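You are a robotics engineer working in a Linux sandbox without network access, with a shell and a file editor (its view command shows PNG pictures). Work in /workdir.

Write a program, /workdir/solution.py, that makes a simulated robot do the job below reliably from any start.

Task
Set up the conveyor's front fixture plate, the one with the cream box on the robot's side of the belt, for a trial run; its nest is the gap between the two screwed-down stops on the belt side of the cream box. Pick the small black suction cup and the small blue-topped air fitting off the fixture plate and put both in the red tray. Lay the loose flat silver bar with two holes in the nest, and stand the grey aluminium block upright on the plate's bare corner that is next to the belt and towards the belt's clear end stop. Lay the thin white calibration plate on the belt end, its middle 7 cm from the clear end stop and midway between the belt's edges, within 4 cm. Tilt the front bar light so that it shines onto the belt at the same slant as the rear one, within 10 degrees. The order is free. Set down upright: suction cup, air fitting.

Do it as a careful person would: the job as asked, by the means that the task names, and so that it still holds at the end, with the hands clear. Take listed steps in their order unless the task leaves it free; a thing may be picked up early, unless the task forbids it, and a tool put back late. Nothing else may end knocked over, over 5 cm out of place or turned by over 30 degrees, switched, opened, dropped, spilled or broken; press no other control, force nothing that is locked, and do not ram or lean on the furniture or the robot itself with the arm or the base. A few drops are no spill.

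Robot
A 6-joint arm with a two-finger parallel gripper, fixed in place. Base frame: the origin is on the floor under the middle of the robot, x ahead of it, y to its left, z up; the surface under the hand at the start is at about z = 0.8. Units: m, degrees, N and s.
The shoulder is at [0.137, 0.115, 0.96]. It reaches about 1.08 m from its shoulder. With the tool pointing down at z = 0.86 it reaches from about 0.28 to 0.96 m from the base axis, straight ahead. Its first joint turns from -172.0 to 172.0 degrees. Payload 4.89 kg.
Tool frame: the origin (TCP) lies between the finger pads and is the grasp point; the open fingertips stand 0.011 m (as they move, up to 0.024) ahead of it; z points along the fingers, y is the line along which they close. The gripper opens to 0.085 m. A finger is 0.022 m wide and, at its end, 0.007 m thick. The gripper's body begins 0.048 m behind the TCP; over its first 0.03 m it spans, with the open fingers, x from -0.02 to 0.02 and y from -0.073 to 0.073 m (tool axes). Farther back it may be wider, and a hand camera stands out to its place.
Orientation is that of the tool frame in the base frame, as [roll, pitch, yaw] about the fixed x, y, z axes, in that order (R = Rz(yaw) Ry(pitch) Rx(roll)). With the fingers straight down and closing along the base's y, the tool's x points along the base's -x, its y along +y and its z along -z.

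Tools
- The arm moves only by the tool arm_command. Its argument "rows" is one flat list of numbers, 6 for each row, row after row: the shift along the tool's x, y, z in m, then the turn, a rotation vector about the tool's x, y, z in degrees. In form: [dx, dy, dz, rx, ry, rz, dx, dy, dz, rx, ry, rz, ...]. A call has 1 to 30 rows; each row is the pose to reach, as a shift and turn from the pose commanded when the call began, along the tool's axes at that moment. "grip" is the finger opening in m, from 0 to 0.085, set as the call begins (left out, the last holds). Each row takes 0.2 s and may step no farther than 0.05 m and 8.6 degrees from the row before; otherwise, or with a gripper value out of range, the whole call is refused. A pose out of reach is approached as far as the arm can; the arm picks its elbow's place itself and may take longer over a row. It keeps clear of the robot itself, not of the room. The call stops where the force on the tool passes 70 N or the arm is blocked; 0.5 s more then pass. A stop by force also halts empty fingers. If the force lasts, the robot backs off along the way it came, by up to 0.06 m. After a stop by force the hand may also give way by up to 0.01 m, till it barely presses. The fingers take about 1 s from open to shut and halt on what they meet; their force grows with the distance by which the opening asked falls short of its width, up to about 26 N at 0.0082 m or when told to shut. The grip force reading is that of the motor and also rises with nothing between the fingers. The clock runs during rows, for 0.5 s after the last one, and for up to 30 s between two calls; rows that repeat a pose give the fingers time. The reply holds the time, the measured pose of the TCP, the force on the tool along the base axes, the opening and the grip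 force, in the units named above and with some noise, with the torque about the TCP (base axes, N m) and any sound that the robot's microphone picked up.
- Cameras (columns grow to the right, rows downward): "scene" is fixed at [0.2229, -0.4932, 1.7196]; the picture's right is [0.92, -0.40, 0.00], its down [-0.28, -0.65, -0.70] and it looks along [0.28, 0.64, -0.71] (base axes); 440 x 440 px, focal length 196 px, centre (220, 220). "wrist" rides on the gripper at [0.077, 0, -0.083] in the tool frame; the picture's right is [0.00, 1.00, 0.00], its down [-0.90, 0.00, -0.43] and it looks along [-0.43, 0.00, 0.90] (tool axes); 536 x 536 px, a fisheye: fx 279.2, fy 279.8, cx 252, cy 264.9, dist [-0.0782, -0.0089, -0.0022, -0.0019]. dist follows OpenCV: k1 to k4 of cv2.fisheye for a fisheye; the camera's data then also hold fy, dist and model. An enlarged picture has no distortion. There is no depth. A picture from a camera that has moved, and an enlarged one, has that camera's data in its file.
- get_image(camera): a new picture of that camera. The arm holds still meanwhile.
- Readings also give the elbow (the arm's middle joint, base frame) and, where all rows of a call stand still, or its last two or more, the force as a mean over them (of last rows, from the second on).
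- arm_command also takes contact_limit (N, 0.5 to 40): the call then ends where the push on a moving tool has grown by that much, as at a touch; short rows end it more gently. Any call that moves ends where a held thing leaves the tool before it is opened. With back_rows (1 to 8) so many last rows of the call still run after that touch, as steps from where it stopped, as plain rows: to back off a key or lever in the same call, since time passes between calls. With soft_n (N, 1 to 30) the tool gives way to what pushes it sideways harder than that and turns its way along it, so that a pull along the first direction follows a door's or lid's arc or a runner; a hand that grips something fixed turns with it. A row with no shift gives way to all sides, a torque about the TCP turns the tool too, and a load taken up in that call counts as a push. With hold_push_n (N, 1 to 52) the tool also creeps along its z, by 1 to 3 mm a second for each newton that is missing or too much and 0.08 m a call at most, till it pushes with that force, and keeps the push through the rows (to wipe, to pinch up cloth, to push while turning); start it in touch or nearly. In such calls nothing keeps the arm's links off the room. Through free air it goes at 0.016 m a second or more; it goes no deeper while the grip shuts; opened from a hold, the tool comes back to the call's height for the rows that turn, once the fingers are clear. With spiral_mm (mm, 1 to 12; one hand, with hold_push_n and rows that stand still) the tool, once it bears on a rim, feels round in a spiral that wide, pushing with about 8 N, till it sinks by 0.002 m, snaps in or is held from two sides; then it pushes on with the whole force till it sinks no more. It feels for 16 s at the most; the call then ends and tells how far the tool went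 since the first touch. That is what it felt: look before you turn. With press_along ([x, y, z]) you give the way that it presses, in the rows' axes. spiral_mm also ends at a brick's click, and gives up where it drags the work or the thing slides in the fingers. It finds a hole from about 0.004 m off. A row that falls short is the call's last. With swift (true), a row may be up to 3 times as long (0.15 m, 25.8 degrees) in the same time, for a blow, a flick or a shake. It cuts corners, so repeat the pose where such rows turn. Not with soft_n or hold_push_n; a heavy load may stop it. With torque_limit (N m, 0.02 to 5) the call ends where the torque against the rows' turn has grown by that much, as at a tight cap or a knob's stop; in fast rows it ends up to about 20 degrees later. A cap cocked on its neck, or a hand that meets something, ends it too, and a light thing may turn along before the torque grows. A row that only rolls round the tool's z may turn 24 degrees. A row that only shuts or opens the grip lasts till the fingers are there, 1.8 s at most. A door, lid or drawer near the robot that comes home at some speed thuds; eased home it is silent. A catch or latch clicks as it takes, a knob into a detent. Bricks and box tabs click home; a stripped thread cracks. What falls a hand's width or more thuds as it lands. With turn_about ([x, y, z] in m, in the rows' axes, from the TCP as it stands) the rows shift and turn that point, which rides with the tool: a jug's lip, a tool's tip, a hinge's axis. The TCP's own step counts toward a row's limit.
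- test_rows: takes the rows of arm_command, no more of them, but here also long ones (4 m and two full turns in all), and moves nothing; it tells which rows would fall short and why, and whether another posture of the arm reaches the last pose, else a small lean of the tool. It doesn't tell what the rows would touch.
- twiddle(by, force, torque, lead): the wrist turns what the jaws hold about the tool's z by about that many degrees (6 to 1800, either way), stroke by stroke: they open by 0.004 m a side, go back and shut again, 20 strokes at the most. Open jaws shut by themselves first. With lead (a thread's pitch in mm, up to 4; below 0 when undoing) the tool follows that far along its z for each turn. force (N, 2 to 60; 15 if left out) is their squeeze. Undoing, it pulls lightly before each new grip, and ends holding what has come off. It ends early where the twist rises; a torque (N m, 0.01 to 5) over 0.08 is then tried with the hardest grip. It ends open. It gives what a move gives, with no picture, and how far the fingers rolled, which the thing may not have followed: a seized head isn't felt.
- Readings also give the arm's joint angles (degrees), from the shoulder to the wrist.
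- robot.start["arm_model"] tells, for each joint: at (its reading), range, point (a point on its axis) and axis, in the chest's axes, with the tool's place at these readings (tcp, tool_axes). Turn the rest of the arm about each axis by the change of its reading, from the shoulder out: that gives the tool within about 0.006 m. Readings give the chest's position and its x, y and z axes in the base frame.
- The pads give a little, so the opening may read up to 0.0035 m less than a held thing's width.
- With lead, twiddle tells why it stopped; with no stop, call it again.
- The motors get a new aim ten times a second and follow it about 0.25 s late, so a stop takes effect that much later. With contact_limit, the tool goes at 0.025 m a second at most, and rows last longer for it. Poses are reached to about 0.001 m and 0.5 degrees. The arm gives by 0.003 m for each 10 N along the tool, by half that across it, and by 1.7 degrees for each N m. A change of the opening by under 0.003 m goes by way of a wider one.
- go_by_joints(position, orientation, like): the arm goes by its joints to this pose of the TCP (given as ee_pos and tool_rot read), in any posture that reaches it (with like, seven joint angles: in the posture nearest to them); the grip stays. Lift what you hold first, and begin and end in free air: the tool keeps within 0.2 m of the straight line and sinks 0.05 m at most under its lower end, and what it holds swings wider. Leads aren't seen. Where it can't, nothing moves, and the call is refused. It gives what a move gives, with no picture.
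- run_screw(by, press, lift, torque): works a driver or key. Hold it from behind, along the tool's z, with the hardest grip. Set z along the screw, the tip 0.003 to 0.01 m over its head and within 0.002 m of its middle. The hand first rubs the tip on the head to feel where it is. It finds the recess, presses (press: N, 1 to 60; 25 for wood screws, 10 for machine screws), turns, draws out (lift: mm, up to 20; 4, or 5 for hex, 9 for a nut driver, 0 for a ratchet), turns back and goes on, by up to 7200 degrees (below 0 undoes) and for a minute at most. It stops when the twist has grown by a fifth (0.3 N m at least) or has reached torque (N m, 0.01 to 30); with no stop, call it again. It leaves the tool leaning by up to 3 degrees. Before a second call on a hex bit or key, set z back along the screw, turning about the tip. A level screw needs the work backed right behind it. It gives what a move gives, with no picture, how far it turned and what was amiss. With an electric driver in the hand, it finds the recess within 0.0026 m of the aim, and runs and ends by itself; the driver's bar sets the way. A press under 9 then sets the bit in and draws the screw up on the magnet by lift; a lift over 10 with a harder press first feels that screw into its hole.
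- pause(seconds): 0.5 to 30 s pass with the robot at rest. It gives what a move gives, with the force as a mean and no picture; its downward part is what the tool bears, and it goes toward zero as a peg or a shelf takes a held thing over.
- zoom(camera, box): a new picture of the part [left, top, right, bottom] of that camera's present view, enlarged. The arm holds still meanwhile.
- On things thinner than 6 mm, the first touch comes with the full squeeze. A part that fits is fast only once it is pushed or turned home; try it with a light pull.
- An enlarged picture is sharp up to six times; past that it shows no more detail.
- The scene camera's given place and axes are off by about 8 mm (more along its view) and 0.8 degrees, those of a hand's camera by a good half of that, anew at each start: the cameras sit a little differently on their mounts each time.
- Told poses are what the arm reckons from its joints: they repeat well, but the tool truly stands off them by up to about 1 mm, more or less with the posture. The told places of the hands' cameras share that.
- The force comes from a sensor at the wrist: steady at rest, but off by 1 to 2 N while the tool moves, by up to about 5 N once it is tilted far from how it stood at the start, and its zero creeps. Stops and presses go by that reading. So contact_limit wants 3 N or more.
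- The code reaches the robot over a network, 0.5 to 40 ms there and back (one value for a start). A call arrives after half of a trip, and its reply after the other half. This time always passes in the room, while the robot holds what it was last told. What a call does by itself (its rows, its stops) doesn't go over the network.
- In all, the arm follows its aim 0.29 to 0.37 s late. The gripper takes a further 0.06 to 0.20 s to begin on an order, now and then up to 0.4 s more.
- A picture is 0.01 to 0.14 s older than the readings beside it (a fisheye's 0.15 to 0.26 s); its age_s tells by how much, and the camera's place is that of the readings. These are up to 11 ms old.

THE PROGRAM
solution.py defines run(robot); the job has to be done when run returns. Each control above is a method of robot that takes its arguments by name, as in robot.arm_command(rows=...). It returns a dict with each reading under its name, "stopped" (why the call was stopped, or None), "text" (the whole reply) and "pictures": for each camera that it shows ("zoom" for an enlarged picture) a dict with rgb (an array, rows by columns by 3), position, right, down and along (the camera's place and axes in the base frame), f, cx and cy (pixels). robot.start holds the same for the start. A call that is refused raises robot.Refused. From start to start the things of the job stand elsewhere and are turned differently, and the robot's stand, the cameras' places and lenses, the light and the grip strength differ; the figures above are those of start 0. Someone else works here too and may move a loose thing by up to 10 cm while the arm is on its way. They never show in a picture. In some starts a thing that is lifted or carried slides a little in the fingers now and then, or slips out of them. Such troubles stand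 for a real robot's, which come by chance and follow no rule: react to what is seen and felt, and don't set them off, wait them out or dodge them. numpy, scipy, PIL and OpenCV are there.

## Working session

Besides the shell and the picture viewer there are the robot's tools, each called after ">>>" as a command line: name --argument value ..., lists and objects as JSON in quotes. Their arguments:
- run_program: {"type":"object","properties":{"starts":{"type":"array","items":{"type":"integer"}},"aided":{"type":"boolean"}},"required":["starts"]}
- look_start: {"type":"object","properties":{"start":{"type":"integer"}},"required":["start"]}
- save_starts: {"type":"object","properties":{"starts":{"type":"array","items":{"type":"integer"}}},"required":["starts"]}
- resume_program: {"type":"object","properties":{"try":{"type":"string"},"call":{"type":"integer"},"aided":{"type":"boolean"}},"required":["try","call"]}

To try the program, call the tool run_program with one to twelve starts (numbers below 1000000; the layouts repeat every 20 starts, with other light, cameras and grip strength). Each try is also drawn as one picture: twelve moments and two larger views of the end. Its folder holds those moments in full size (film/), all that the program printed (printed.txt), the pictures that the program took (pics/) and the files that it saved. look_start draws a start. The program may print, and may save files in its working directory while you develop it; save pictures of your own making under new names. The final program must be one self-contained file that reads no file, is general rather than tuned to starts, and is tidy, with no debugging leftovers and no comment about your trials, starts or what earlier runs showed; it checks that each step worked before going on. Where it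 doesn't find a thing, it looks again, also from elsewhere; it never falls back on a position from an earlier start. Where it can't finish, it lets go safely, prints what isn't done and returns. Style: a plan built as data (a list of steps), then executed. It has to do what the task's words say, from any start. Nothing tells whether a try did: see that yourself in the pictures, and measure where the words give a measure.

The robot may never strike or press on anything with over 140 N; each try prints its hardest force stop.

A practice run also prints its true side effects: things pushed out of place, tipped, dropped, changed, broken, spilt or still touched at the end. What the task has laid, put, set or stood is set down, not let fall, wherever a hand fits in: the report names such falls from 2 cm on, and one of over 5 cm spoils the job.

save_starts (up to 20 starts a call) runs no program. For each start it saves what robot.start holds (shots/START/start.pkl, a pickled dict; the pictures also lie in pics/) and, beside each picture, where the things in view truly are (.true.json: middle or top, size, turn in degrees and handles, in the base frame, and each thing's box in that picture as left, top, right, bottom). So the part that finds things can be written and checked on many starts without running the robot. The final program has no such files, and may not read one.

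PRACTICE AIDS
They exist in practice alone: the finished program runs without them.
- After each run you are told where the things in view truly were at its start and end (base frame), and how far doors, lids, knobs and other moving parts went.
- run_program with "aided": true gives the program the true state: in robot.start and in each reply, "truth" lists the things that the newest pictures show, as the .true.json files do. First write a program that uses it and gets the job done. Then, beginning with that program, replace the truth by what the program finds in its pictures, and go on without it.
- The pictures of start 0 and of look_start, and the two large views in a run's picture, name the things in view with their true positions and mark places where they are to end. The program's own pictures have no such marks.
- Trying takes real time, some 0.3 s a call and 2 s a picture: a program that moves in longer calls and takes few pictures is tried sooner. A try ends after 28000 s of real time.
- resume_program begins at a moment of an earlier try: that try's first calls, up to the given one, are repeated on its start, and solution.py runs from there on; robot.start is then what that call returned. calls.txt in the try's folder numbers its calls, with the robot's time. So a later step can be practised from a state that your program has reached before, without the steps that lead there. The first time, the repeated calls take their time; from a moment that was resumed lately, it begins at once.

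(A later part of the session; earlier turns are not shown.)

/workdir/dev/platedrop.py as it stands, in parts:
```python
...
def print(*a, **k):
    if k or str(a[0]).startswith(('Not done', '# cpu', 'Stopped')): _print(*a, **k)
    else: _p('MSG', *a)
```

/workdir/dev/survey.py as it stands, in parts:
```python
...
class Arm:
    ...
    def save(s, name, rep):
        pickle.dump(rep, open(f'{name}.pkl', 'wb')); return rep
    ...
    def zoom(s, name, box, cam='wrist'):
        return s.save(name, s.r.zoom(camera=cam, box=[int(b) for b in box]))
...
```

```bash
cd /workdir; cat src/65_handling.py
```

```text
# ---------------------------------------------------------------- picking and placing

GRIP_ROOM = 0.004
TIP_GAP = 0.0007  # between the fingertips and the surface, on a low thing
LIFT = 0.02
SQUEEZE = 0.011  # asked to shut by so much more than a thing's width, the fingers grip with their whole force


@dataclass
class Grasp:
    tool: Pose
    opening: float
    width: float
    in_hand: Pose  # the thing's pose in the tool frame


class Hand:
    """Takes things from wherever and however they lie to where they belong."""

    def __init__(self, space, eyes):
        self.space, self.eyes, self.arm = space, eyes, space.arm
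        self.failed = []

    def room(self, fingers, body, level, boxes):
        """The room round the fingers, which may come close to the level, and round the rest of the hand."""
        fingers = np.concatenate([fingers[..., :2], np.maximum(fingers[..., 2:], level + GRIP_ROOM)], axis=-1)
        return np.minimum(clearance(fingers, boxes, GRIP_ROOM).min(axis=-1),
                          clearance(body, boxes, 2 * GRIP_ROOM).min(axis=-1) - GRIP_ROOM)

    def seat(self, thing, pose, hold, lean, boxes):
        """Cost and grasp of the best seat of the pads round the point held; the cost is infinite if there is none."""
        axes, level = attitude(wrap(hold.heading - 90.0), lean), thing.foot(pose)[2]
        depth, shift = np.meshgrid([0.008, 0.0055, 0.003], np.arange(-0.009, 0.0091, 0.003))
        tips = hold.point + depth.reshape(-1, 1) * axes[:, 2] + shift.reshape(-1, 1) * axes[:, 0]
        sunk = np.maximum(level + TIP_GAP + 0.011 * abs(axes[2, 0]) - tips[:, 2], 0.0)
        tips += np.outer(sunk / axes[2, 2], axes[:, 2])
        shift, _, depth = ((tips - hold.point) @ axes).T
        firm = np.minimum(depth, 0.011 - np.abs(shift)) > min(0.0025, 0.35 * (hold.point[2] - level))
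        if not firm.any():
            return np.inf, None
        places = (tips - tip_reach(hold.width) * axes[:, 2])[firm, None]
        options = []
        for gap in (0.016, 0.01):
            opening = min(hold.width + gap, FULL_OPENING)
            shut, opened = (places + finger_points(width) @ axes.T for width in (hold.width, opening))
            room = self.room(np.hstack([shut, opened]), places + hand_points(opening) @ axes.T, level, boxes)
            if hold.width < min(thing.size):
                room = np.minimum(room, clearance(shut, thing.untouchable(pose), GRIP_ROOM).min(axis=1) + 0.001)
            costs = 300 * (0.008 - depth + np.abs(shift))[firm] + 200 * (0.016 - gap) + 1500 * (GRIP_ROOM - room)
            options += [(cost, place[0], opening) for cost, place in zip(costs[room > 0], places[room > 0])]
        if not options:
            return np.inf, None
        cost, place, opening = min(options, key=first_of)
        return cost, Grasp(Pose(place, axes), opening, hold.width, Pose(place, axes).inverse() @ pose)

    def grasps(self, thing, pose):
        """The grasps that have room with their costs, the best first; those that have failed before cost more."""
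        boxes, holds, options = self.space.obstacles(thing), thing.holds(pose), []
        for hold, lean in itertools.product(holds, range(-60, 61, 5 if len(holds) <= 6 else 20)):
            cost, grasp = self.seat(thing, pose, hold, lean, boxes)
            if grasp:
                failures = sum(level_distance(tool.position, grasp.tool.position) < 0.015
                               and angle_between(tool.axes, grasp.tool.axes) < 12.0 for tool in self.failed)
                most_lean = max(abs(lean), tilt_of(righting(pose.axes, thing.settles) @ -grasp.tool.axes[:, 2]))
                options.append((cost + hold.cost + most_lean / 8 + awkwardness(grasp.tool) + 4 * failures, grasp))
        return sorted(options, key=first_of)

    def release(self, thing, grasp, goals):
        """Of these poses for the thing the handiest that has room, with the tool's pose; None if none has."""
        boxes, opening = self.space.obstacles(thing), min(grasp.width + 0.012, FULL_OPENING)
        fingers = np.vstack([finger_points(opening), finger_points(grasp.width), grasp.in_hand.outer(thing.points)])
        options = []
        for rank, goal in enumerate(goals):
            tool, level = goal @ grasp.in_hand.inverse(), thing.foot(goal)[2]
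            body = tool.outer(hand_points(opening))
            if min(tool.outer(fingers)[:, 2].min() + 0.0002, body[:, 2].min() - GRIP_ROOM) > level:
                room = self.room(tool.outer(fingers), body, level, boxes)
                cost = awkwardness(tool) + winding(grasp.tool, tool) + rank / len(goals) - 1500 * room
                options += [(cost, goal, tool)] * int(room > 0)
        for _, goal, tool in sorted(options, key=first_of):
            tool = self.arm.within_reach(tool, goal.position, 10.0)
            if tool and self.approachable(tool, 2 * LIFT, boxes):
                return goal, tool
        return None

    def approachable(self, tool, height, boxes):
        """Whether the arm has room to bring the hand straight down to this pose from that much higher."""
        above = self.space.arm_fits(tool, boxes) and self.above(tool, height)
        return bool(above) and self.space.arm_fits(above, boxes) \
            and clearance(above.outer(hand_points(0.04)), boxes, 0.1).min() > GRIP_ROOM

    def above(self, tool, height):
        return self.arm.within_reach(tool.shifted(height * UP), tool.outer(0.02 * UP) + height * UP, 25.0)

    def stopovers(self, thing, axes):
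        """Poses for the thing on free spots of the table, tilted like these axes."""
        spots = self.space.open_spots(thing, (-0.31, -0.27, -0.36), (0.05, -0.03, 0.13, -0.11, 0.21, -0.19, -0.27))
        return [thing.resting(spot, turn(UP, yaw) @ axes) for spot in spots[:3] for yaw in range(0, 360, 30)]

    def choose(self, thing, pose, goals):
        """A grasp and where to go with it: to the goals if one allows that, else to a stopover on the table."""
        def straight_there(grasp):
            return goals if is_upright(pose) and grasp.tool.axes[2, 2] < -0.9 else []

        def stood_up(grasp):
            axes = (grasp.tool @ grasp.in_hand).axes
            return self.stopovers(thing, righting(axes, thing.settles) @ axes)

        def laid_crosswise(_):
            return [stopover for stopover in self.stopovers(thing, pose.axes) if abs(stopover.axes[0, 2]) < 0.3]

        boxes, grasps = self.space.obstacles(thing), self.grasps(thing, pose)
        for purpose in (straight_there, stood_up, laid_crosswise):
            options = []
            for cost, grasp in grasps:
                if any(cost > option[0] for option in options):
                    break
                targets = self.approachable(grasp.tool, self.look_height(thing, grasp), boxes) and purpose(grasp)
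                release = targets and self.release(thing, grasp, targets)
                if release:
                    options.append((cost + winding(grasp.tool, release[1]), grasp, targets))
            if options:
                return min(options, key=first_of)[1:]
        raise DeadEnd(f"there is no room to take the {thing.name}")

    def look_height(self, thing, grasp):
        """How far over a grasp the hand has the thing in full view."""
        top = (grasp.tool @ grasp.in_hand).outer(thing.points)[:, 2].max()
        return top + 0.045 - grasp.tool.outer(finger_points(grasp.opening))[:, 2].min()

    def pick(self, thing, grasp, look_again):
        height = self.look_height(thing, grasp)
        self.failed.append(grasp.tool)
        self.arm.grip(grasp.opening)
        self.space.travel(self.above(grasp.tool, height))
        if look_again and self.eyes.moved(thing):
            raise Setback(f"the {thing.name} no longer shows where it was")
        self.arm.move(self.above(grasp.tool, height - 0.03), step=0.02)
        self.take(thing, grasp)
        self.failed.pop()

    def take(self, thing, grasp):
        """Feel down to the grasp, shut the fingers and lift the thing."""
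        tool, level = grasp.tool, thing.foot(grasp.tool @ grasp.in_hand)[2]
        shut_gap, open_gap = (tool.outer(finger_points(width))[:, 2].min() - level
                              for width in (grasp.width, grasp.opening))
        if shut_gap < 0.003:
            if not self.arm.feel(tool.shifted(-(open_gap + 0.008) * UP), 0.002):
                raise Setback(f"there is no surface under the {thing.name}")
            rise = self.arm.pose.position[2] + open_gap - tool.position[2]
            if rise > 0.0055:
                raise Setback(f"a finger met something on the way to the {thing.name}")
            tool = tool.shifted((rise - 1.5 * TIP_GAP) * UP)
            self.arm.follow([tool])
        elif self.arm.feel(tool, 0.004):
            raise Setback(f"a finger met something on the way to the {thing.name}")
        self.arm.grip(max(grasp.width - SQUEEZE, 0.0))
        if not -0.004 < self.arm.opening - grasp.width < 0.003:
            self.arm.grip(grasp.opening)
            raise Setback(f"the fingers missed the {thing.name}")
        self.space.held, self.space.in_hand = thing, grasp.in_hand
        del self.space.places[thing]
        self.arm.move(self.above(tool, LIFT + thing.sag), step=0.01)
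        self.check_hold(grasp)

    def can_perch(self, thing, perch):
        """Whether the perch lies flat on the table, and the thing is not on it yet."""
        places = self.space.places
        if perch in places and thing.box(places[thing]).distance(places[perch].outer(perch.points)).min() > 0:
            with suppress(DeadEnd):
                return is_upright(self.eyes.find(perch)) and self.space.over_table(places[perch])
        return False

    def deepen(self, grasp, perch):
        """Rest the held thing on a low perch and take it anew with the fingertips at the table, well below its edge."""
        thing, axes = self.space.held, (grasp.tool @ grasp.in_hand).axes
        top = self.space.places[perch].outer(perch.size[2] * UP)
        rests = [Pose(top, turn(UP, yaw) @ axes) for yaw in sorted(range(-90, 91, 15), key=abs)]
        if self.release(thing, grasp, rests):
            rest, tool = self.hover(grasp, rests)
            self.set_down(rest, tool)
            self.take(thing, replace(grasp, tool=tool.shifted(-perch.size[2] * UP), opening=self.arm.opening))

    def check_hold(self, grasp):
        if self.arm.opening < grasp.width - SQUEEZE / 2:
            raise Slip(self.arm.pose.position)

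    def hover(self, grasp, goals, height=LIFT):
        """Carry the held thing over one of these poses; tells which, and the tool's pose there."""
        release = self.release(self.space.held, grasp, goals)
        if release is None:
            raise Setback(f"there is no room to set the {self.space.held.name} down")
        self.space.travel(self.above(release[1], height + self.space.held.sag))
        self.check_hold(grasp)
        return release

    def set_down(self, goal, tool):
        thing = self.space.held
        touched = self.arm.feel(tool.shifted(0.01 * UP), 0.005) or self.arm.feel(tool.shifted(-0.008 * UP), 0.002)
        if not touched or self.arm.pose.position[2] > tool.position[2] + 0.015 + thing.sag:
            raise Setback(f"the {thing.name} found no surface at the right height")
        self.let_go()
        self.space.places[thing] = thing.settled(goal)

    def let_go(self):
        self.arm.grip(min(self.arm.opening + 0.012, FULL_OPENING))
        self.space.held = None

    def lift(self):
        for height in (0.05, 0.03):
            if self.approachable(self.arm.pose, height, self.space.obstacles()):
                self.arm.move(self.above(self.arm.pose, height), step=0.015)
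                return

    def bring(self, thing, place, perch=None):
        """Take the thing to its place, by way of the table if it has to be stood up or held otherwise."""
        for _ in range(4):
            place.locate(self.eyes)
            pose = self.eyes.find(thing)
            perch_ready = perch and self.space.over_table(pose) and self.can_perch(thing, perch)
            goals = place.goals(self.space, thing)
            grasp, targets = self.choose(thing, pose, goals)
            tried_here = any(level_distance(tool.position, grasp.tool.position) < 0.008 for tool in self.failed)
            self.pick(thing, grasp, look_again=not tried_here)
            if targets is goals and perch_ready:
                self.deepen(grasp, perch)
            release = self.hover(grasp, targets, place.height if targets is goals else LIFT)
            if targets is goals and place.moved(self.eyes):
                place.locate(self.eyes)
                release = self.hover(grasp, place.goals(self.space, thing), place.height)
            self.set_down(*release)
            self.lift()
            if targets is goals:
                return
        raise Setback(f"no grasp takes the {thing.name} to its place")

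    def recover(self, setback):
        """Set down what is still held, on the table if possible, and lift the hand clear."""
        thing = self.space.held
        if thing and isinstance(setback, Slip):
            self.eyes.last_seen[thing] = setback.where
        elif thing:
            with suppress(Slip):
                self.put_aside(thing)
            self.eyes.last_seen[thing] = self.arm.pose.position
        self.space.held = None
        self.lift()

    def put_aside(self, thing):
        grasp = Grasp(self.arm.pose, self.arm.opening, self.arm.opening, self.space.in_hand)
        try:
            self.lift()
            self.set_down(*self.hover(grasp, self.stopovers(thing, (grasp.tool @ grasp.in_hand).axes)))
        except Setback as setback:
            if self.space.held and not isinstance(setback, Slip):
                foot = thing.foot(self.arm.pose @ grasp.in_hand)
                self.arm.feel(self.arm.pose.shifted((self.space.level_under(foot) - foot[2] - 0.01) * UP), 0.004)
                self.let_go()


def awkwardness(tool):
    """How far the wrist is turned from its middle, in quarter turns."""
    return abs(tilt_and_yaw(tool.axes)[2] - heading(tool.position) + 10.0) / 90


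def winding(start, end):
    """How much longer a carry takes for the hand's turn between these poses, in seconds."""
    return max(abs(tilt_and_yaw(end.axes)[2] - tilt_and_yaw(start.axes)[2]) - 45.0, 0.0) / 35.0
```

```bash
cd /workdir; cat src/70_plan.py src/20_arm.py; ls runs/022_start119/pics | tail -60 | tr '\n' ' '
```

```text
# ---------------------------------------------------------------- places and steps


class Place:
    """Where a thing belongs; one that is part of the station needs no look of its own."""
    height = LIFT  # from which a thing is lowered onto it

    def locate(self, eyes):
        pass

    def moved(self, eyes):
        return False


class InTray(Place):
    height = TRAY.size[2] + 0.008

    def locate(self, eyes):
        eyes.find(TRAY)

    def moved(self, eyes):
        return eyes.moved(TRAY)

    def goals(self, space, thing):
        spots = space.places[TRAY].outer([[x, y, TRAY.FLOOR] for y in (0.0, -0.02, 0.02) for x in (-0.03, 0.03)])
        others = [other.box(pose) for other, pose in space.places.items() if other not in (thing, TRAY)]
        worth = clearance(spots, others, 0.04) + 0.01 * np.hypot(*spots.T[:2]) - 0.002 * (np.arange(6) > 1)
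        return [Pose(spot, turn(UP, yaw)) for spot in spots[np.argsort(-worth)[:2]] for yaw in range(0, 360, 20)]

    def holds(self, space, pose):
        return (np.abs(space.places[TRAY].inner(pose.position)) < np.array(TRAY.size) / 2 - [0.015, 0.015, 0.0]).all()


@dataclass
class OnFixture(Place):
    point: np.ndarray
    leeway: tuple
    yaws: tuple

    def goals(self, space, thing):
        return [space.station @ Pose(self.point, turn(UP, yaw)) for yaw in self.yaws]

    def holds(self, space, pose):
        return (np.abs(space.station.inner(pose.position) - self.point) < self.leeway).all()


@dataclass
class OnBeltEnd(Place):
    from_stop: float
    leeway: float

    def locate(self, eyes):
        if eyes.space.belt_end is None:
            eyes.find_belt_end()

    def point(self, space):
        return space.belt_end + self.from_stop * space.station.axes[:, 1]

    def goals(self, space, thing):
        return [Pose(self.point(space), turn(UP, space.station.yaw + yaw)) for yaw in (90, 270)]

    def holds(self, space, pose):
        return np.linalg.norm(pose.position - self.point(space)) < self.leeway


@dataclass
class Transfer:
    words: str
    thing: Thing
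    place: Place
    perch: Thing = None  # what a thin thing is rested on for a firmer hold

    def do(self, hand):
        hand.bring(self.thing, self.place, self.perch)

    def done(self, eyes):
        self.place.locate(eyes)
        pose = eyes.find(self.thing)
        return is_upright(pose) and self.place.holds(eyes.space, pose)


@dataclass
class MatchLights:
    words: str
    leeway: float

    def measure(self, eyes):
        """Slant and pivot of the front and the rear light."""
        station, front, rear = eyes.space.station, [], []
        for x, z, lean in ((0.03, 0.215, 45.0), (-0.01, 0.165, 56.0), (0.01, 0.19, 50.0), (-0.03, 0.145, 60.0)):
            lookout = station @ Pose(np.array([x, FRONT_PIVOT[1], z]), attitude(0, lean))
            eyes.space.travel(eyes.arm.within_reach(lookout))
            front.append(eyes.camera.close_up(station.outer(FRONT_PIVOT), 0.065))
            rear.append(eyes.camera.close_up(station.outer(REAR_PIVOT), 0.065))
            if len(front) > 1:
                fits = fit_light(front[-2:], station, FRONT_PIVOT), fit_light(rear[-2:], station, REAR_PIVOT)
                if all(fits):
                    return fits
        raise Setback("a bar light is not to be seen")

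    def do(self, hand):
        arm, station = hand.arm, hand.space.station
        (slant, pivot), (wanted, _) = self.measure(hand.eyes)
        along = station.axes[:, 1]
        pivot = pivot - 0.06 * along

        def hold(angle, back=0.0):
            axes = turn(-along, angle) @ attitude(station.yaw + 90.0)
            return Pose(pivot - (0.01 + back) * axes[:, 2], axes)

        first = next((angle for angle in np.arange(slant, 80.0) if arm.reaches(hold(angle))), None)
        if first is None:
            raise Setback("the front light is out of reach")
        arm.grip(0.06)
        hand.space.travel(arm.within_reach(hold(first, 0.065), pivot))
        if arm.feel(hold(first), 0.005, 4.0):
            raise Setback("a finger met something on the way to the front light")
        arm.grip(0.0)
        try:
            if abs(arm.opening - LIGHT_WIDTH) > 0.007:
                raise Setback("the fingers missed the front light")
            angles = np.linspace(first, wanted, int(abs(wanted - first) / 2.5) + 2)
            arm.follow([hold(angle) for angle in angles] + [hold(wanted)] * 2)
        finally:
            arm.grip(0.06)
        arm.move(arm.within_reach(hold(wanted, 0.08), pivot), step=0.02)

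    def done(self, eyes):
        (slant, _), (wanted, _) = self.measure(eyes)
        return abs(slant - wanted) <= self.leeway


PLAN = [
    Transfer("stand the suction cup in the red tray", CUP, InTray()),
    Transfer("stand the air fitting in the red tray", FITTING, InTray()),
    Transfer("lay the calibration plate on the belt end", PLATE, OnBeltEnd(0.07, 0.022), perch=BAR),
    Transfer("lay the silver bar in the nest", BAR, OnFixture(NEST, (0.012, 0.03, 0.005), (0, 180))),
    Transfer("stand the aluminium block on the bare corner", BLOCK,
             OnFixture(BARE_CORNER, (0.014, 0.014, 0.005), (0, 90, 180, 270))),
    MatchLights("tilt the front bar light to the rear one's slant", 5.0),
]
ROUNDS, TRIES = 3, 8


def survey(eyes):
    """Find the station and see where the loose things are, so that the arm keeps clear of them."""
    eyes.find_station()
    for things, near in (([CUP, FITTING], (0.0, -0.06, 0.0)), ([BAR, BLOCK, PLATE, TRAY], (-0.4, 0.1, TABLE_TOP))):
        try:
            eyes.search(things, eyes.space.station.outer(near))
        except Setback as setback:
            print(f"While looking round: {setback}.")


def carry_out(step, hand, troubles):
    """Try the step until a look shows that it is done."""
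    for _ in range(TRIES):
        try:
            step.do(hand)
            if step.done(hand.eyes):
                return
            print(f"To {step.words}: not right yet.")
        except troubles as setback:
            print(f"To {step.words}: {setback}.")
            with suppress(*troubles):
                hand.recover(setback)
            if isinstance(setback, DeadEnd):
                return


def confirmed(step, eyes, troubles):
    with suppress(*troubles):
        return step.done(eyes)
    return False


def run(robot):
    space = Workspace(robot)
    eyes = Eyes(robot, space)
    hand = Hand(space, eyes)
    troubles, remaining = (Setback, robot.Refused), PLAN
    try:
        survey(eyes)
        for _ in range(ROUNDS):
            for step in remaining:
                carry_out(step, hand, troubles)
            remaining = [step for step in PLAN[::-1] if not confirmed(step, eyes, troubles)][::-1]
            if not remaining:
                break
        space.travel(space.rest)
    except troubles as setback:
        print(f"Stopped: {setback}.")
    for step in remaining:
        print(f"Not done: {step.words}.")
# ---------------------------------------------------------------- the arm

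FULL_OPENING = 0.085
MAX_ROWS, ROWS_TO_STOP = 30, 4
ELBOW, LEAST_ELBOW_BEND = 2, 14.0
LINK_RADIUS = 0.062
MOST_YAW = 172.0


def tip_reach(opening):
    """How far the fingertips stand ahead of the TCP; they swing forward as they shut."""
    return float(np.interp(opening, [0.0, 0.015, 0.03, 0.05, 0.07, 0.085],
                           [0.024, 0.0242, 0.0235, 0.021, 0.0165, 0.0112]))


def tilt_and_yaw(axes):
    """Tool axes as a level rotation vector and a yaw, which blend without winding up the wrist."""
    normal = np.cross(-UP, axes[:, 2])
    tilt = unit(normal) * np.degrees(np.arctan2(np.linalg.norm(normal), -axes[2, 2]))
    return np.array([tilt[0], tilt[1], heading(-(turn(tilt, -1.0) @ axes)[:, 0])])


def way(start, end, step, swing=7.0, eased=True):
    """Poses from start to end, keeping their distance from the base, about step metres and swing degrees apart."""
    line = np.linspace(start.position, end.position, 41)
    radii = np.hypot(line[:, 0], line[:, 1])
    line[:, :2] *= np.maximum(min(radii[0], radii[-1], 0.45) / radii, 1.0)[:, None]
    run = np.r_[0.0, np.cumsum(np.linalg.norm(np.diff(line, axis=0), axis=1) + 1e-9)]
    first, last = tilt_and_yaw(start.axes), tilt_and_yaw(end.axes)
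    sweep = np.hypot(*(last - first)[:2]) + abs(last[2] - first[2])
    speeds = np.ones(int(np.ceil(max(run[-1] / step, sweep / swing))))
    if eased:
        speeds = np.r_[0.5, speeds[1:], 0.5]
    poses = []
    for share in np.cumsum(speeds) / speeds.sum():
        tilt_x, tilt_y, yaw = first + share * (last - first)
        position = np.array([np.interp(share * run[-1], run, coordinate) for coordinate in line.T])
        poses.append(Pose(position, turn([tilt_x, tilt_y, 0.0], 1.0) @ attitude(yaw)))
    return poses


@lru_cache(maxsize=64)
def finger_points(opening, spacing=0.004):
    """Points on the two fingers, in the tool frame."""
    finger = np.vstack([box_points((-0.011, 0.0, -0.007), (0.011, 0.0075, 0.0), spacing),
                        box_points((-0.011, 0.0, -0.038), (0.011, 0.014, -0.007), 1.5 * spacing)])
    finger += [0.0, opening / 2, tip_reach(opening)]
    return np.vstack([finger, finger * [1, -1, 1]])


@lru_cache(maxsize=64)
def hand_points(opening):
    """Points on the fingers' links, the gripper's body and the camera, in the tool frame."""
    link = np.vstack([box_points((-0.02, 0.0, -0.043), (0.02, 0.022, -0.038), 0.015),
                      box_points((-0.02, 0.0, -0.06), (0.02, 0.034, -0.043), 0.018)])
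    link += [0.0, opening / 2, tip_reach(opening)]
    return np.vstack([link, link * [1, -1, 1],
                      box_points((-0.02, -0.073, -0.09), (0.02, 0.073, -0.04), 0.026),
                      box_points((-0.056, -0.04, -0.2), (0.04, 0.04, -0.078), 0.033),
                      box_points((0.06, -0.02, -0.115), (0.098, 0.02, -0.078), 0.021)])


class Kinematics:
    """The arm's joint chain, to tell which poses it reaches."""

    def __init__(self, start):
        model = start["arm_model"]
        chest = Pose(np.array(start["chest position"]), np.array(start["chest axes"]).T)
        used = np.linalg.norm(model["axis"], axis=1) > 0.5
        self.home = np.array(model["at"])[used]
        self.limits = np.array(model["range"])[used] + [6.0, -6.0]
        self.limits[ELBOW, 0] = LEAST_ELBOW_BEND
        self.points = chest.outer(np.array(model["point"])[used])
        self.axes = unit(np.array(model["axis"])[used] @ chest.axes.T)
        self.tool = chest @ Pose(np.array(model["tcp"]), np.array(model["tool_axes"]).T)

    def forward(self, angles):
        turns = Rotation.from_rotvec(self.axes * (angles - self.home)[:, None], degrees=True)
        chain, points, axes = Pose(np.zeros(3)), [], []
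        for rotation, point, axis in zip(turns.as_matrix(), self.points, self.axes):
            points.append(chain.outer(point))
            axes.append(chain.axes @ axis)
            chain = chain @ Pose(point - rotation @ point, rotation)
        return chain @ self.tool, np.array(points), np.array(axes)

    def links(self, pose):
        """Points along the forearm and the wrist with the tool at this pose; None if it is out of reach."""
        angles, yaw = self.home.copy(), tilt_and_yaw(pose.axes)[2]
        if abs(yaw) > MOST_YAW:
            return None
        swing = heading(pose.position - self.points[0]) - heading(self.tool.position - self.points[0])
        angles[0] += swing
        angles[-1] += swing - yaw + tilt_and_yaw(self.tool.axes)[2]
        for _ in range(24):
            angles = np.clip(angles, *self.limits.T)
            tool, points, axes = self.forward(angles)
            twist = Rotation.from_matrix(pose.axes @ tool.axes.T).as_rotvec()
            error = np.r_[pose.position - tool.position, 0.3 * twist]
            if np.linalg.norm(error) < 0.0005:
                wrist = points[4] + axes[4] * ((points[5] - points[4]) @ axes[4])
                return np.vstack([np.linspace(points[2], points[3], 7), np.linspace(points[3], points[4], 3),
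                                  np.linspace(points[4], wrist, 3)])
            jacobian = np.vstack([np.cross(axes, tool.position - points).T, 0.3 * axes.T])
            change = np.degrees(np.linalg.solve(jacobian.T @ jacobian + 1e-5 * np.eye(6), jacobian.T @ error))
            angles = angles + change * min(1.0, 15.0 / np.abs(change).max())
        return None


class Arm:
    def __init__(self, robot):
        self.robot = robot
        self.links = Kinematics(robot.start).links
        self.note(robot.start)

    def reaches(self, pose):
        return self.links(pose) is not None

    def within_reach(self, pose, about=None, most=40.0):
        """The pose, leant outwards about a point as little as the arm needs to reach it; None if that fails."""
        about = pose.position if about is None else about
        leant = (pose.turned(turn(unit(np.cross(about, UP)), lean), about) for lean in np.linspace(0.0, most, 11)[1:])
        return next(filter(self.reaches, itertools.chain([pose], leant if np.hypot(*about[:2]) > 0.6 else [])), None)

    def note(self, reply):
        axes = Rotation.from_euler("xyz", reply["tool_rot"], degrees=True).as_matrix()
        self.pose = Pose(np.array(reply["ee_pos"], float), axes)
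        self.opening = reply["opening"]
        return reply

    def follow(self, poses, **options):
        """Run through the poses; tells whether a touch ended the move."""
        for first in range(0, len(poses), MAX_ROWS):
            rows = []
            for pose in poses[first:first + MAX_ROWS]:
                step = self.pose.inverse() @ pose
                rows += [*step.position, *Rotation.from_matrix(step.axes).as_rotvec(degrees=True)]
            reply = self.note(self.robot.arm_command(rows=[float(value) for value in rows], **options))
            stopped = reply["stopped"] or ""
            if "as much as was asked" in stopped:
                return True
            if "left the tool" in stopped:
                reached = np.argmin([np.linalg.norm(passed.position - self.pose.position) for passed in poses])
                raise Slip(poses[max(reached - ROWS_TO_STOP, 0)].position)
            if stopped:
                raise Setback(stopped)
            if np.linalg.norm(self.pose.inner(pose.position)) > 0.02 or angle_between(self.pose.axes, pose.axes) > 6:
                raise Setback("the arm fell short of a pose")
        return False

    def move(self, *targets, step=0.045):
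        """Go through the targets and come to rest."""
        if not all(targets):
            raise Setback("a pose is out of reach")
        poses = []
        for start, end in zip((self.pose,) + targets, targets):
            poses += way(start, end, step)
        self.follow(poses + poses[-1:] * 2)

    def feel(self, target, step=0.0015, force=3.0):
        """Creep towards the target; tells whether the tool touched something on the way."""
        return self.follow(way(self.pose, target, step, eased=False), contact_limit=force)

    def grip(self, opening):
        rows = 3 + int(np.ceil(abs(opening - self.opening) / 0.015))
        self.note(self.robot.arm_command(rows=[0.0] * 6 * rows, grip=float(opening)))


318_zoom.json 318_zoom.png 320_zoom.json 320_zoom.png 322_zoom.json 322_zoom.png 325_zoom.json 325_zoom.png 327_zoom.json 327_zoom.png 329_zoom.json 329_zoom.png 331_zoom.json 331_zoom.png 334_zoom.json 334_zoom.png 346_zoom.json 346_zoom.png 348_zoom.json 348_zoom.png 350_zoom.json 350_zoom.png 351_zoom.json 351_zoom.png 353_zoom.json 353_zoom.png 354_zoom.json 354_zoom.png 356_zoom.json 356_zoom.png 359_zoom.json 359_zoom.png 361_zoom.json 361_zoom.png 363_zoom.json 363_zoom.png 365_zoom.json 365_zoom.png 367_zoom.json 367_zoom.png 369_zoom.json 369_zoom.png 371_zoom.json 371_zoom.png 373_zoom.json 373_zoom.png 375_zoom.json 375_zoom.png 377_zoom.json 377_zoom.png 380_zoom.json 380_zoom.png 382_zoom.json 382_zoom.png 384_zoom.json 384_zoom.png 386_zoom.json 386_zoom.png 388_zoom.json 388_zoom.png 
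```

View /workdir/runs/022_start119/film.png

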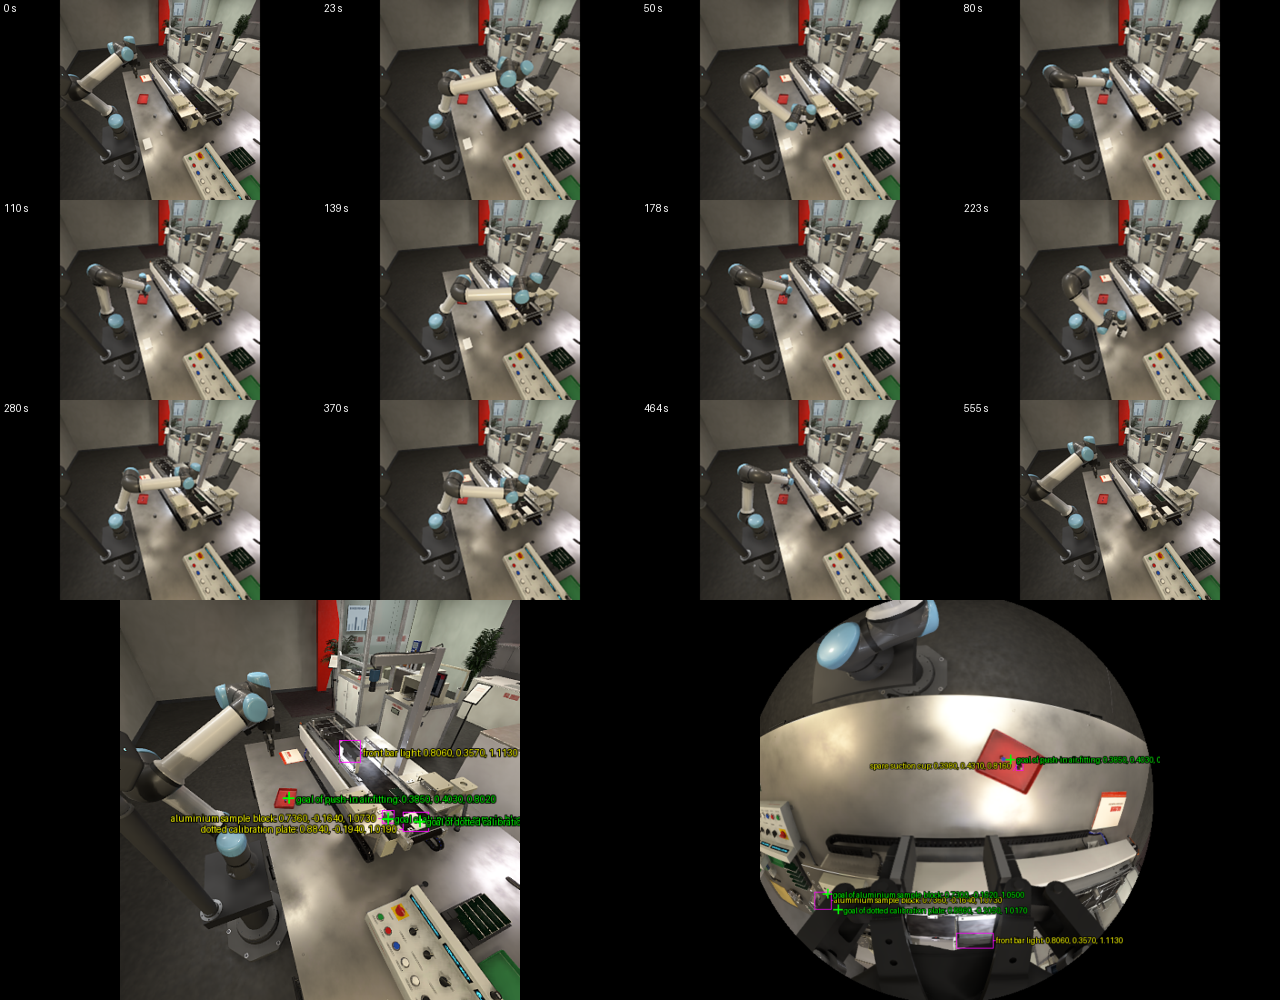

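```bash
cd /workdir; python3 - <<'E'
from PIL import Image, ImageDraw
import glob, json
d='runs/022_start119/pics/'
names=['174_zoom','176_zoom','178_zoom','181_zoom','194_zoom','196_zoom','198_wrist','201_zoom','203_zoom','205_zoom','208_zoom','219_zoom']
W=400
m=Image.new('RGB',(W*4,W*3))
for i,n in enumerate(names):
    try:
        im=Image.open(d+n+'.png').convert('RGB').resize((W,W))
    except Exception as e:
        print(n,e); continue
    ImageDraw.Draw(im).text((4,4),n,fill='yellow')
    j=json.load(open(d+n+'.json')); print(n,[round(x,3) for x in j['position']],[round(x,2) for x in j['along']])
    m.paste(im,(W*(i%4),W*(i//4)))
m.save('v/s119.png')
E
sed -n 250,400p runs/022_start119/calls.txt | tr '\n' ';' | cut -c1-3500
```

```text
174_zoom [Errno 2] No such file or directory: 'runs/022_start119/pics/174_zoom.png'
176_zoom [0.803, -0.176, 1.218] [0.68, -0.22, -0.7]
178_zoom [Errno 2] No such file or directory: 'runs/022_start119/pics/178_zoom.png'
181_zoom [0.427, -0.143, 0.975] [0.38, -0.21, -0.9]
194_zoom [Errno 2] No such file or directory: 'runs/022_start119/pics/194_zoom.png'
196_zoom [Errno 2] No such file or directory: 'runs/022_start119/pics/196_zoom.png'
198_wrist [Errno 2] No such file or directory: 'runs/022_start119/pics/198_wrist.png'
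201_zoom [0.737, -0.038, 1.225] [0.42, -0.09, -0.9]
203_zoom [0.706, 0.031, 1.224] [0.42, -0.1, -0.9]
205_zoom [Errno 2] No such file or directory: 'runs/022_start119/pics/205_zoom.png'
208_zoom [0.759, 0.03, 1.225] [0.42, -0.1, -0.9]
219_zoom [Errno 2] No such file or directory: 'runs/022_start119/pics/219_zoom.png'
250 423.5 s zoom;251 425.9 s arm_command;252 426.0 s get_image;253 426.7 s zoom;254 426.9 s zoom;255 427.3 s zoom;256 430.7 s arm_command;257 430.7 s zoom;258 432.6 s arm_command;259 432.6 s zoom;260 435.3 s arm_command;261 435.3 s zoom;262 437.3 s arm_command;263 437.3 s zoom;264 439.8 s arm_command;265 439.9 s zoom;266 442.8 s arm_command;267 442.8 s zoom;268 444.8 s arm_command;269 444.9 s zoom;270 451.7 s arm_command;271 451.7 s zoom;272 453.6 s arm_command;273 453.6 s zoom;274 455.6 s arm_command;275 455.7 s zoom;276 457.5 s arm_command;277 457.5 s zoom;278 459.6 s arm_command;279 459.6 s zoom;280 461.5 s arm_command;281 461.5 s zoom;282 463.8 s arm_command;283 463.8 s zoom;284 465.6 s arm_command;285 465.6 s zoom;286 471.6 s arm_command;287 471.6 s zoom;288 473.5 s arm_command;289 473.6 s zoom;290 476.1 s arm_command;291 479.6 s arm_command;292 479.6 s zoom;293 481.3 s arm_command;294 484.6 s arm_command;295 486.6 s arm_command;296 488.6 s arm_command;297 490.3 s arm_command;298 492.1 s arm_command;299 494.2 s arm_command;300 495.9 s arm_command;301 497.9 s arm_command;302 501.2 s arm_command;303 501.3 s zoom;304 503.1 s arm_command;305 503.1 s zoom;306 507.5 s arm_command;307 507.6 s zoom;308 507.6 s zoom;309 509.3 s arm_command;310 509.3 s zoom;311 509.3 s zoom;312 513.4 s arm_command;313 513.5 s zoom;314 515.3 s arm_command;315 515.3 s zoom;316 517.9 s arm_command;317 517.9 s zoom;318 519.9 s arm_command;319 519.9 s zoom;320 522.5 s arm_command;321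 522.5 s zoom;322 525.1 s arm_command;323 525.2 s zoom;324 528.5 s arm_command;325 528.5 s zoom;326 530.5 s arm_command;327 530.6 s zoom;328 537.2 s arm_command;329 537.2 s zoom;330 539.1 s arm_command;331 539.1 s zoom;332 541.1 s arm_command;333 541.1 s zoom;334 542.9 s arm_command;335 543.0 s zoom;336 545.0 s arm_command;337 545.1 s zoom;338 547.0 s arm_command;339 547.0 s zoom;340 549.2 s arm_command;341 549.2 s zoom;342 551.0 s arm_command;343 551.0 s zoom;344 554.8 s arm_command;
```

View /workdir/v/s119.png

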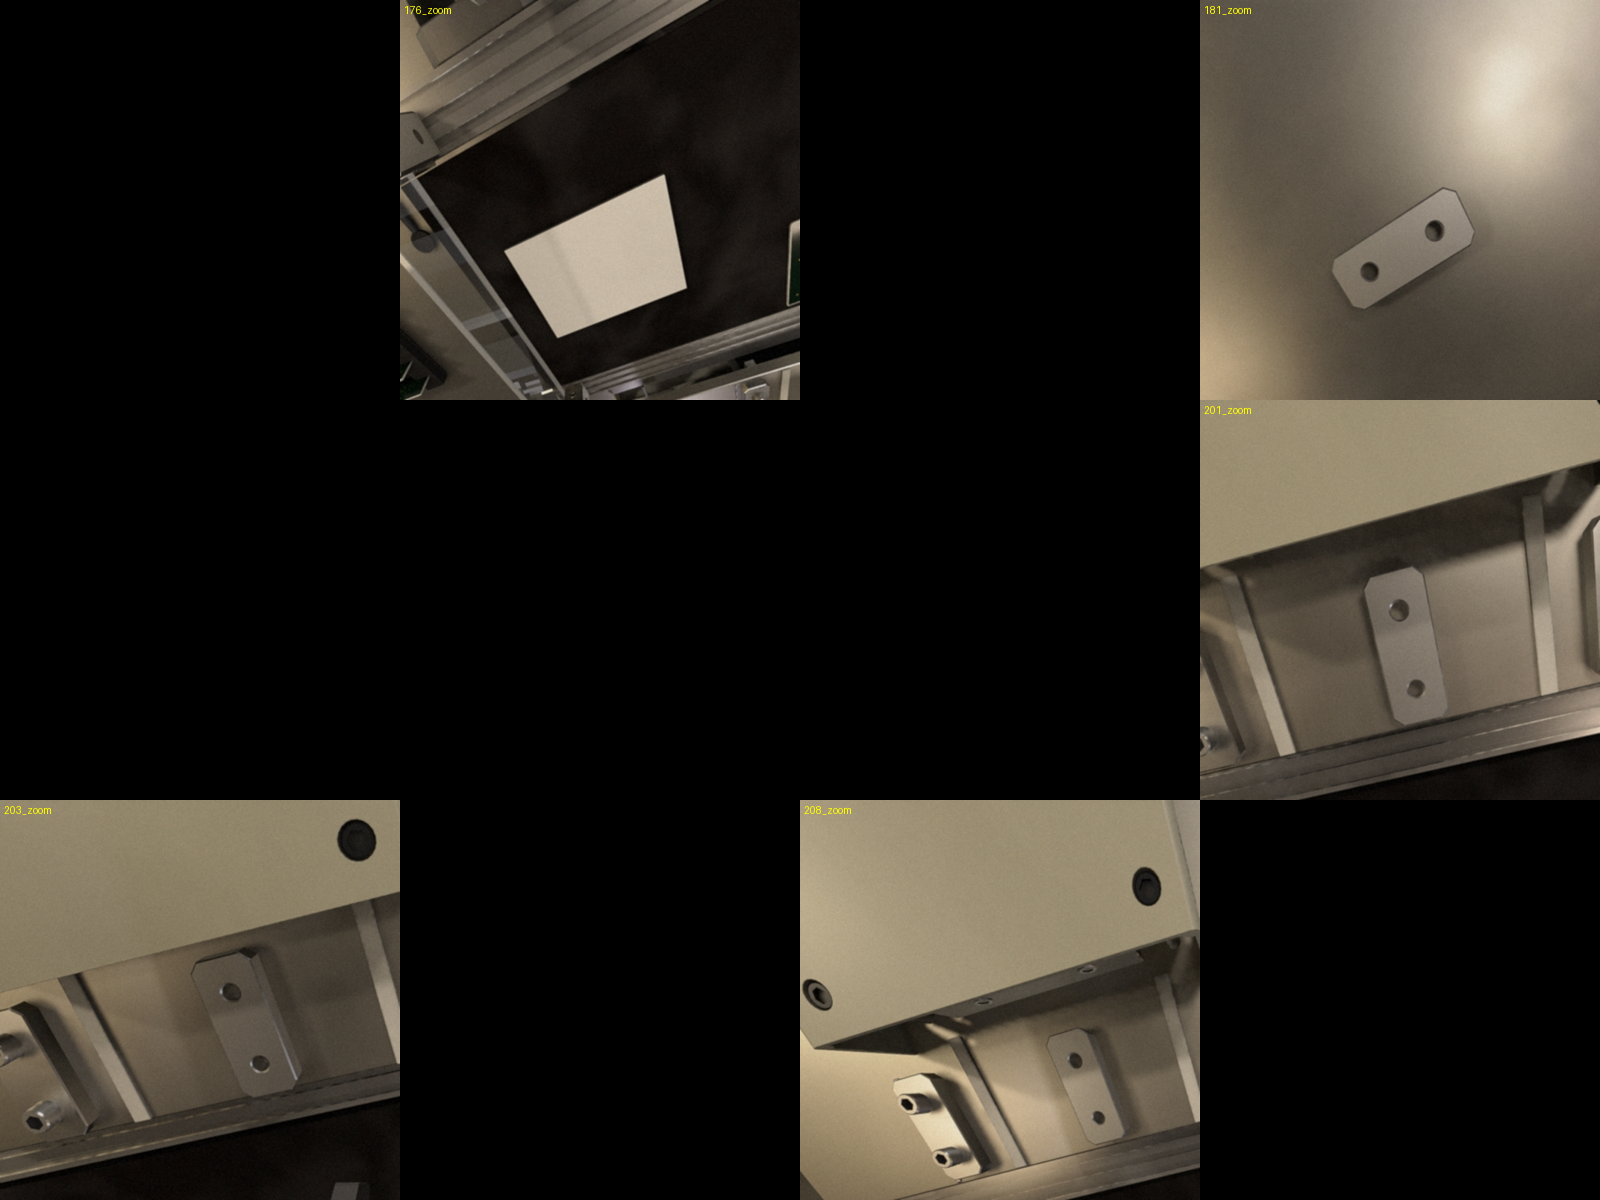

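```bash
cd /workdir; cat > dev/callpics.py <<'E'
import sys, glob, json, os
from PIL import Image, ImageDraw
run=sys.argv[1]; lo,hi=int(sys.argv[2]),int(sys.argv[3])
calls=[int(l.split()[0]) for l in open(run+'/calls.txt') if l.split()[-1] in('zoom','get_image')]
pics=sorted(p for p in glob.glob(run+'/pics/*.png') if not os.path.basename(p).startswith('000'))
print(len(calls),len(pics))
sel=[(c,p) for c,p in zip(calls,pics) if lo<=c<=hi]
W=320; n=5
m=Image.new('RGB',(W*n,W*((len(sel)+n-1)//n)))
for i,(c,p) in enumerate(sel):
    im=Image.open(p).convert('RGB').resize((W,W))
    ImageDraw.Draw(im).text((4,4),f'{c} {os.path.basename(p)}',fill='yellow')
    j=json.load(open(p[:-3]+'json')); print(c,os.path.basename(p),[round(x,3) for x in j['position']],[round(x,2) for x in j['along']])
    m.paste(im,(W*(i%n),W*(i//n)))
m.save('v/cp.png')
E
python3 dev/callpics.py runs/022_start119 174 221
```

```text
135 135
174 208_zoom.png [0.759, 0.03, 1.225] [0.42, -0.1, -0.9]
176 210_zoom.png [0.432, 0.067, 0.996] [0.43, -0.0, -0.9]
178 212_zoom.png [0.378, 0.002, 0.997] [0.43, -0.01, -0.9]
181 215_zoom.png [0.381, 0.12, 0.996] [0.33, -0.28, -0.9]
194 230_zoom.png [0.424, 0.01, 0.996] [0.42, -0.06, -0.9]
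196 232_zoom.png [0.36, -0.049, 0.997] [0.43, -0.07, -0.9]
198 234_wrist.png [0.45, 0.01, 1.1] [0.07, -0.42, -0.9]
199 235_zoom.png [0.45, 0.01, 1.1] [0.07, -0.42, -0.9]
201 237_zoom.png [0.383, -0.131, 0.997] [0.4, -0.15, -0.9]
203 239_zoom.png [0.431, -0.004, 0.996] [0.4, -0.15, -0.9]
205 242_zoom.png [0.434, -0.165, 0.997] [0.4, -0.15, -0.9]
208 245_zoom.png [0.389, -0.067, 0.995] [0.42, -0.12, -0.9]
219 257_zoom.png [0.73, -0.16, 1.247] [0.4, -0.16, -0.9]
221 259_zoom.png [0.654, -0.202, 1.247] [0.39, -0.16, -0.9]
```

View /workdir/v/cp.png

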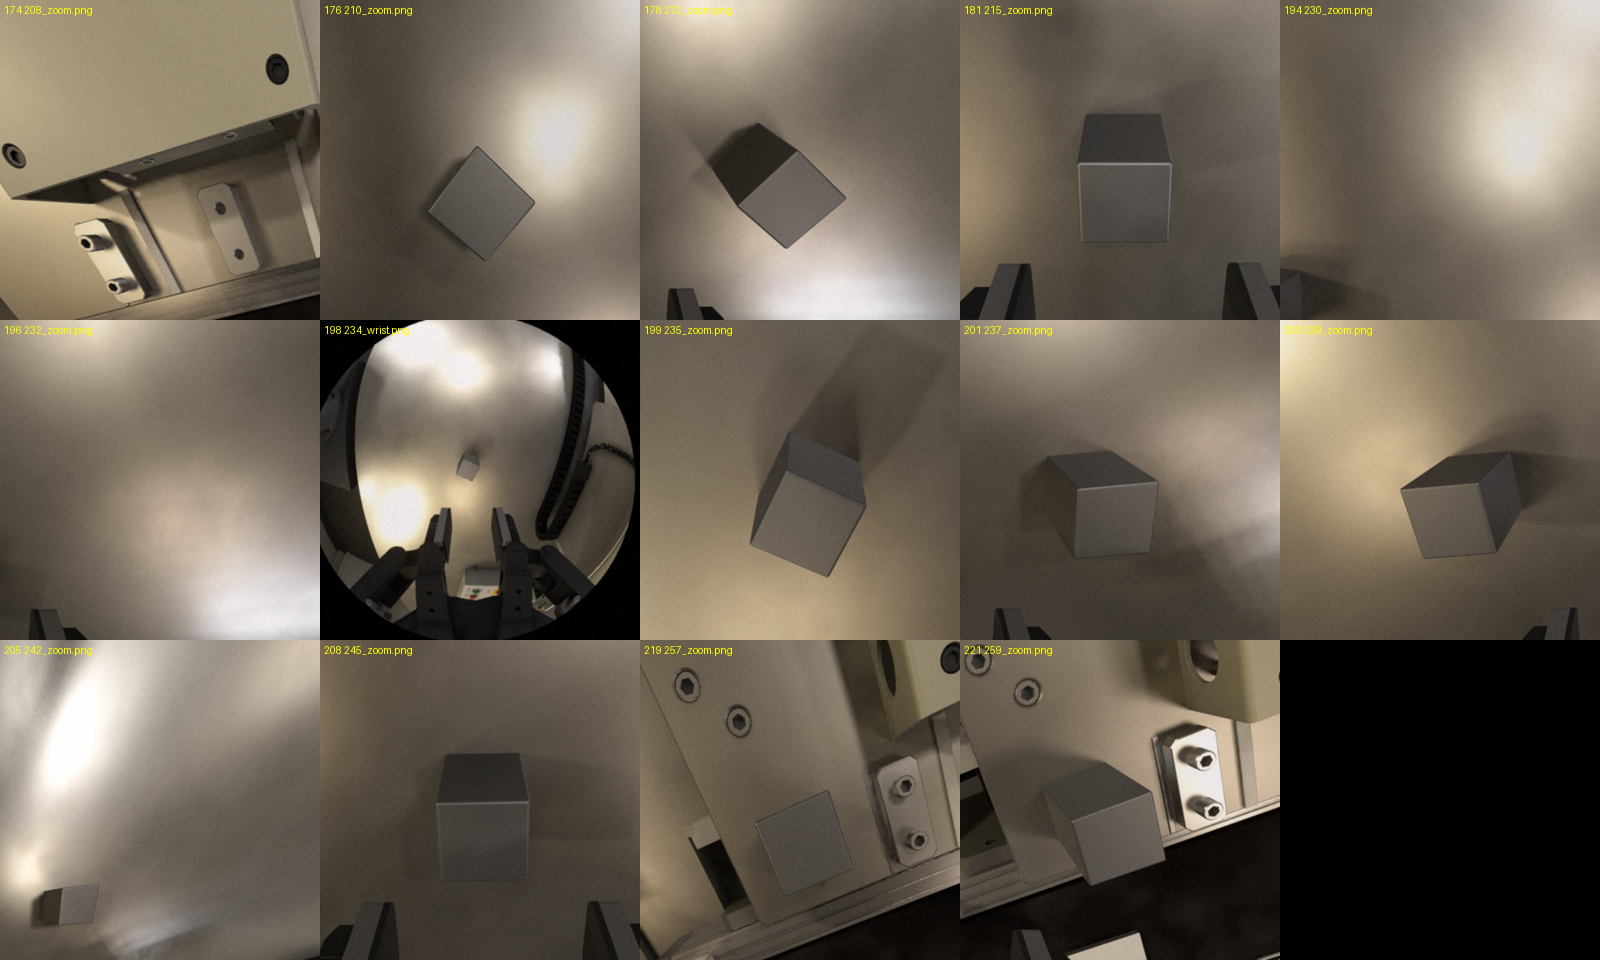

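```bash
cd /workdir; python3 dev/callpics.py runs/022_start119 247 305; cat > solution.py <<'E'
def run(robot):
    print(robot.start["text"])
    robot.get_image(camera="wrist")
    robot.zoom(camera="scene", box=[120,120,320,320])
E
```

```text
135 135
248 288_zoom.png [0.728, -0.159, 1.247] [0.4, -0.16, -0.9]
250 290_zoom.png [0.653, -0.201, 1.246] [0.4, -0.17, -0.9]
252 292_wrist.png [0.737, -0.101, 1.281] [0.43, 0.01, -0.9]
253 293_zoom.png [0.737, -0.101, 1.281] [0.43, 0.01, -0.9]
254 294_zoom.png [0.737, -0.101, 1.281] [0.43, 0.01, -0.9]
255 295_zoom.png [0.737, -0.101, 1.281] [0.43, 0.01, -0.9]
257 297_zoom.png [0.661, -0.135, 1.247] [0.4, -0.15, -0.9]
259 299_zoom.png [0.587, -0.177, 1.247] [0.4, -0.16, -0.9]
261 301_zoom.png [0.74, -0.037, 1.225] [0.42, -0.09, -0.9]
263 303_zoom.png [0.705, 0.032, 1.225] [0.42, -0.1, -0.9]
265 306_zoom.png [0.729, -0.107, 1.225] [0.42, -0.1, -0.9]
267 308_zoom.png [0.804, -0.175, 1.219] [0.67, -0.22, -0.71]
269 310_zoom.png [0.764, -0.23, 1.222] [0.52, -0.18, -0.83]
271 312_zoom.png [0.38, 0.399, 1.052] [0.35, 0.25, -0.9]
273 314_zoom.png [0.375, 0.287, 1.052] [0.35, 0.26, -0.9]
275 316_zoom.png [0.369, 0.373, 0.978] [0.35, 0.25, -0.9]
277 318_zoom.png [0.365, 0.297, 0.979] [0.35, 0.25, -0.9]
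279 320_zoom.png [0.378, 0.399, 1.052] [0.35, 0.26, -0.9]
281 322_zoom.png [0.375, 0.287, 1.053] [0.35, 0.25, -0.9]
283 325_zoom.png [0.394, 0.429, 0.979] [0.34, 0.27, -0.9]
285 327_zoom.png [0.392, 0.352, 0.978] [0.34, 0.26, -0.9]
287 329_zoom.png [0.662, -0.134, 1.247] [0.4, -0.15, -0.9]
289 331_zoom.png [0.587, -0.176, 1.247] [0.4, -0.16, -0.9]
292 334_zoom.png [0.671, -0.059, 1.245] [-0.02, -0.43, -0.9]
303 346_zoom.png [0.729, -0.161, 1.246] [0.4, -0.16, -0.9]
305 348_zoom.png [0.654, -0.202, 1.248] [0.4, -0.17, -0.9]
```

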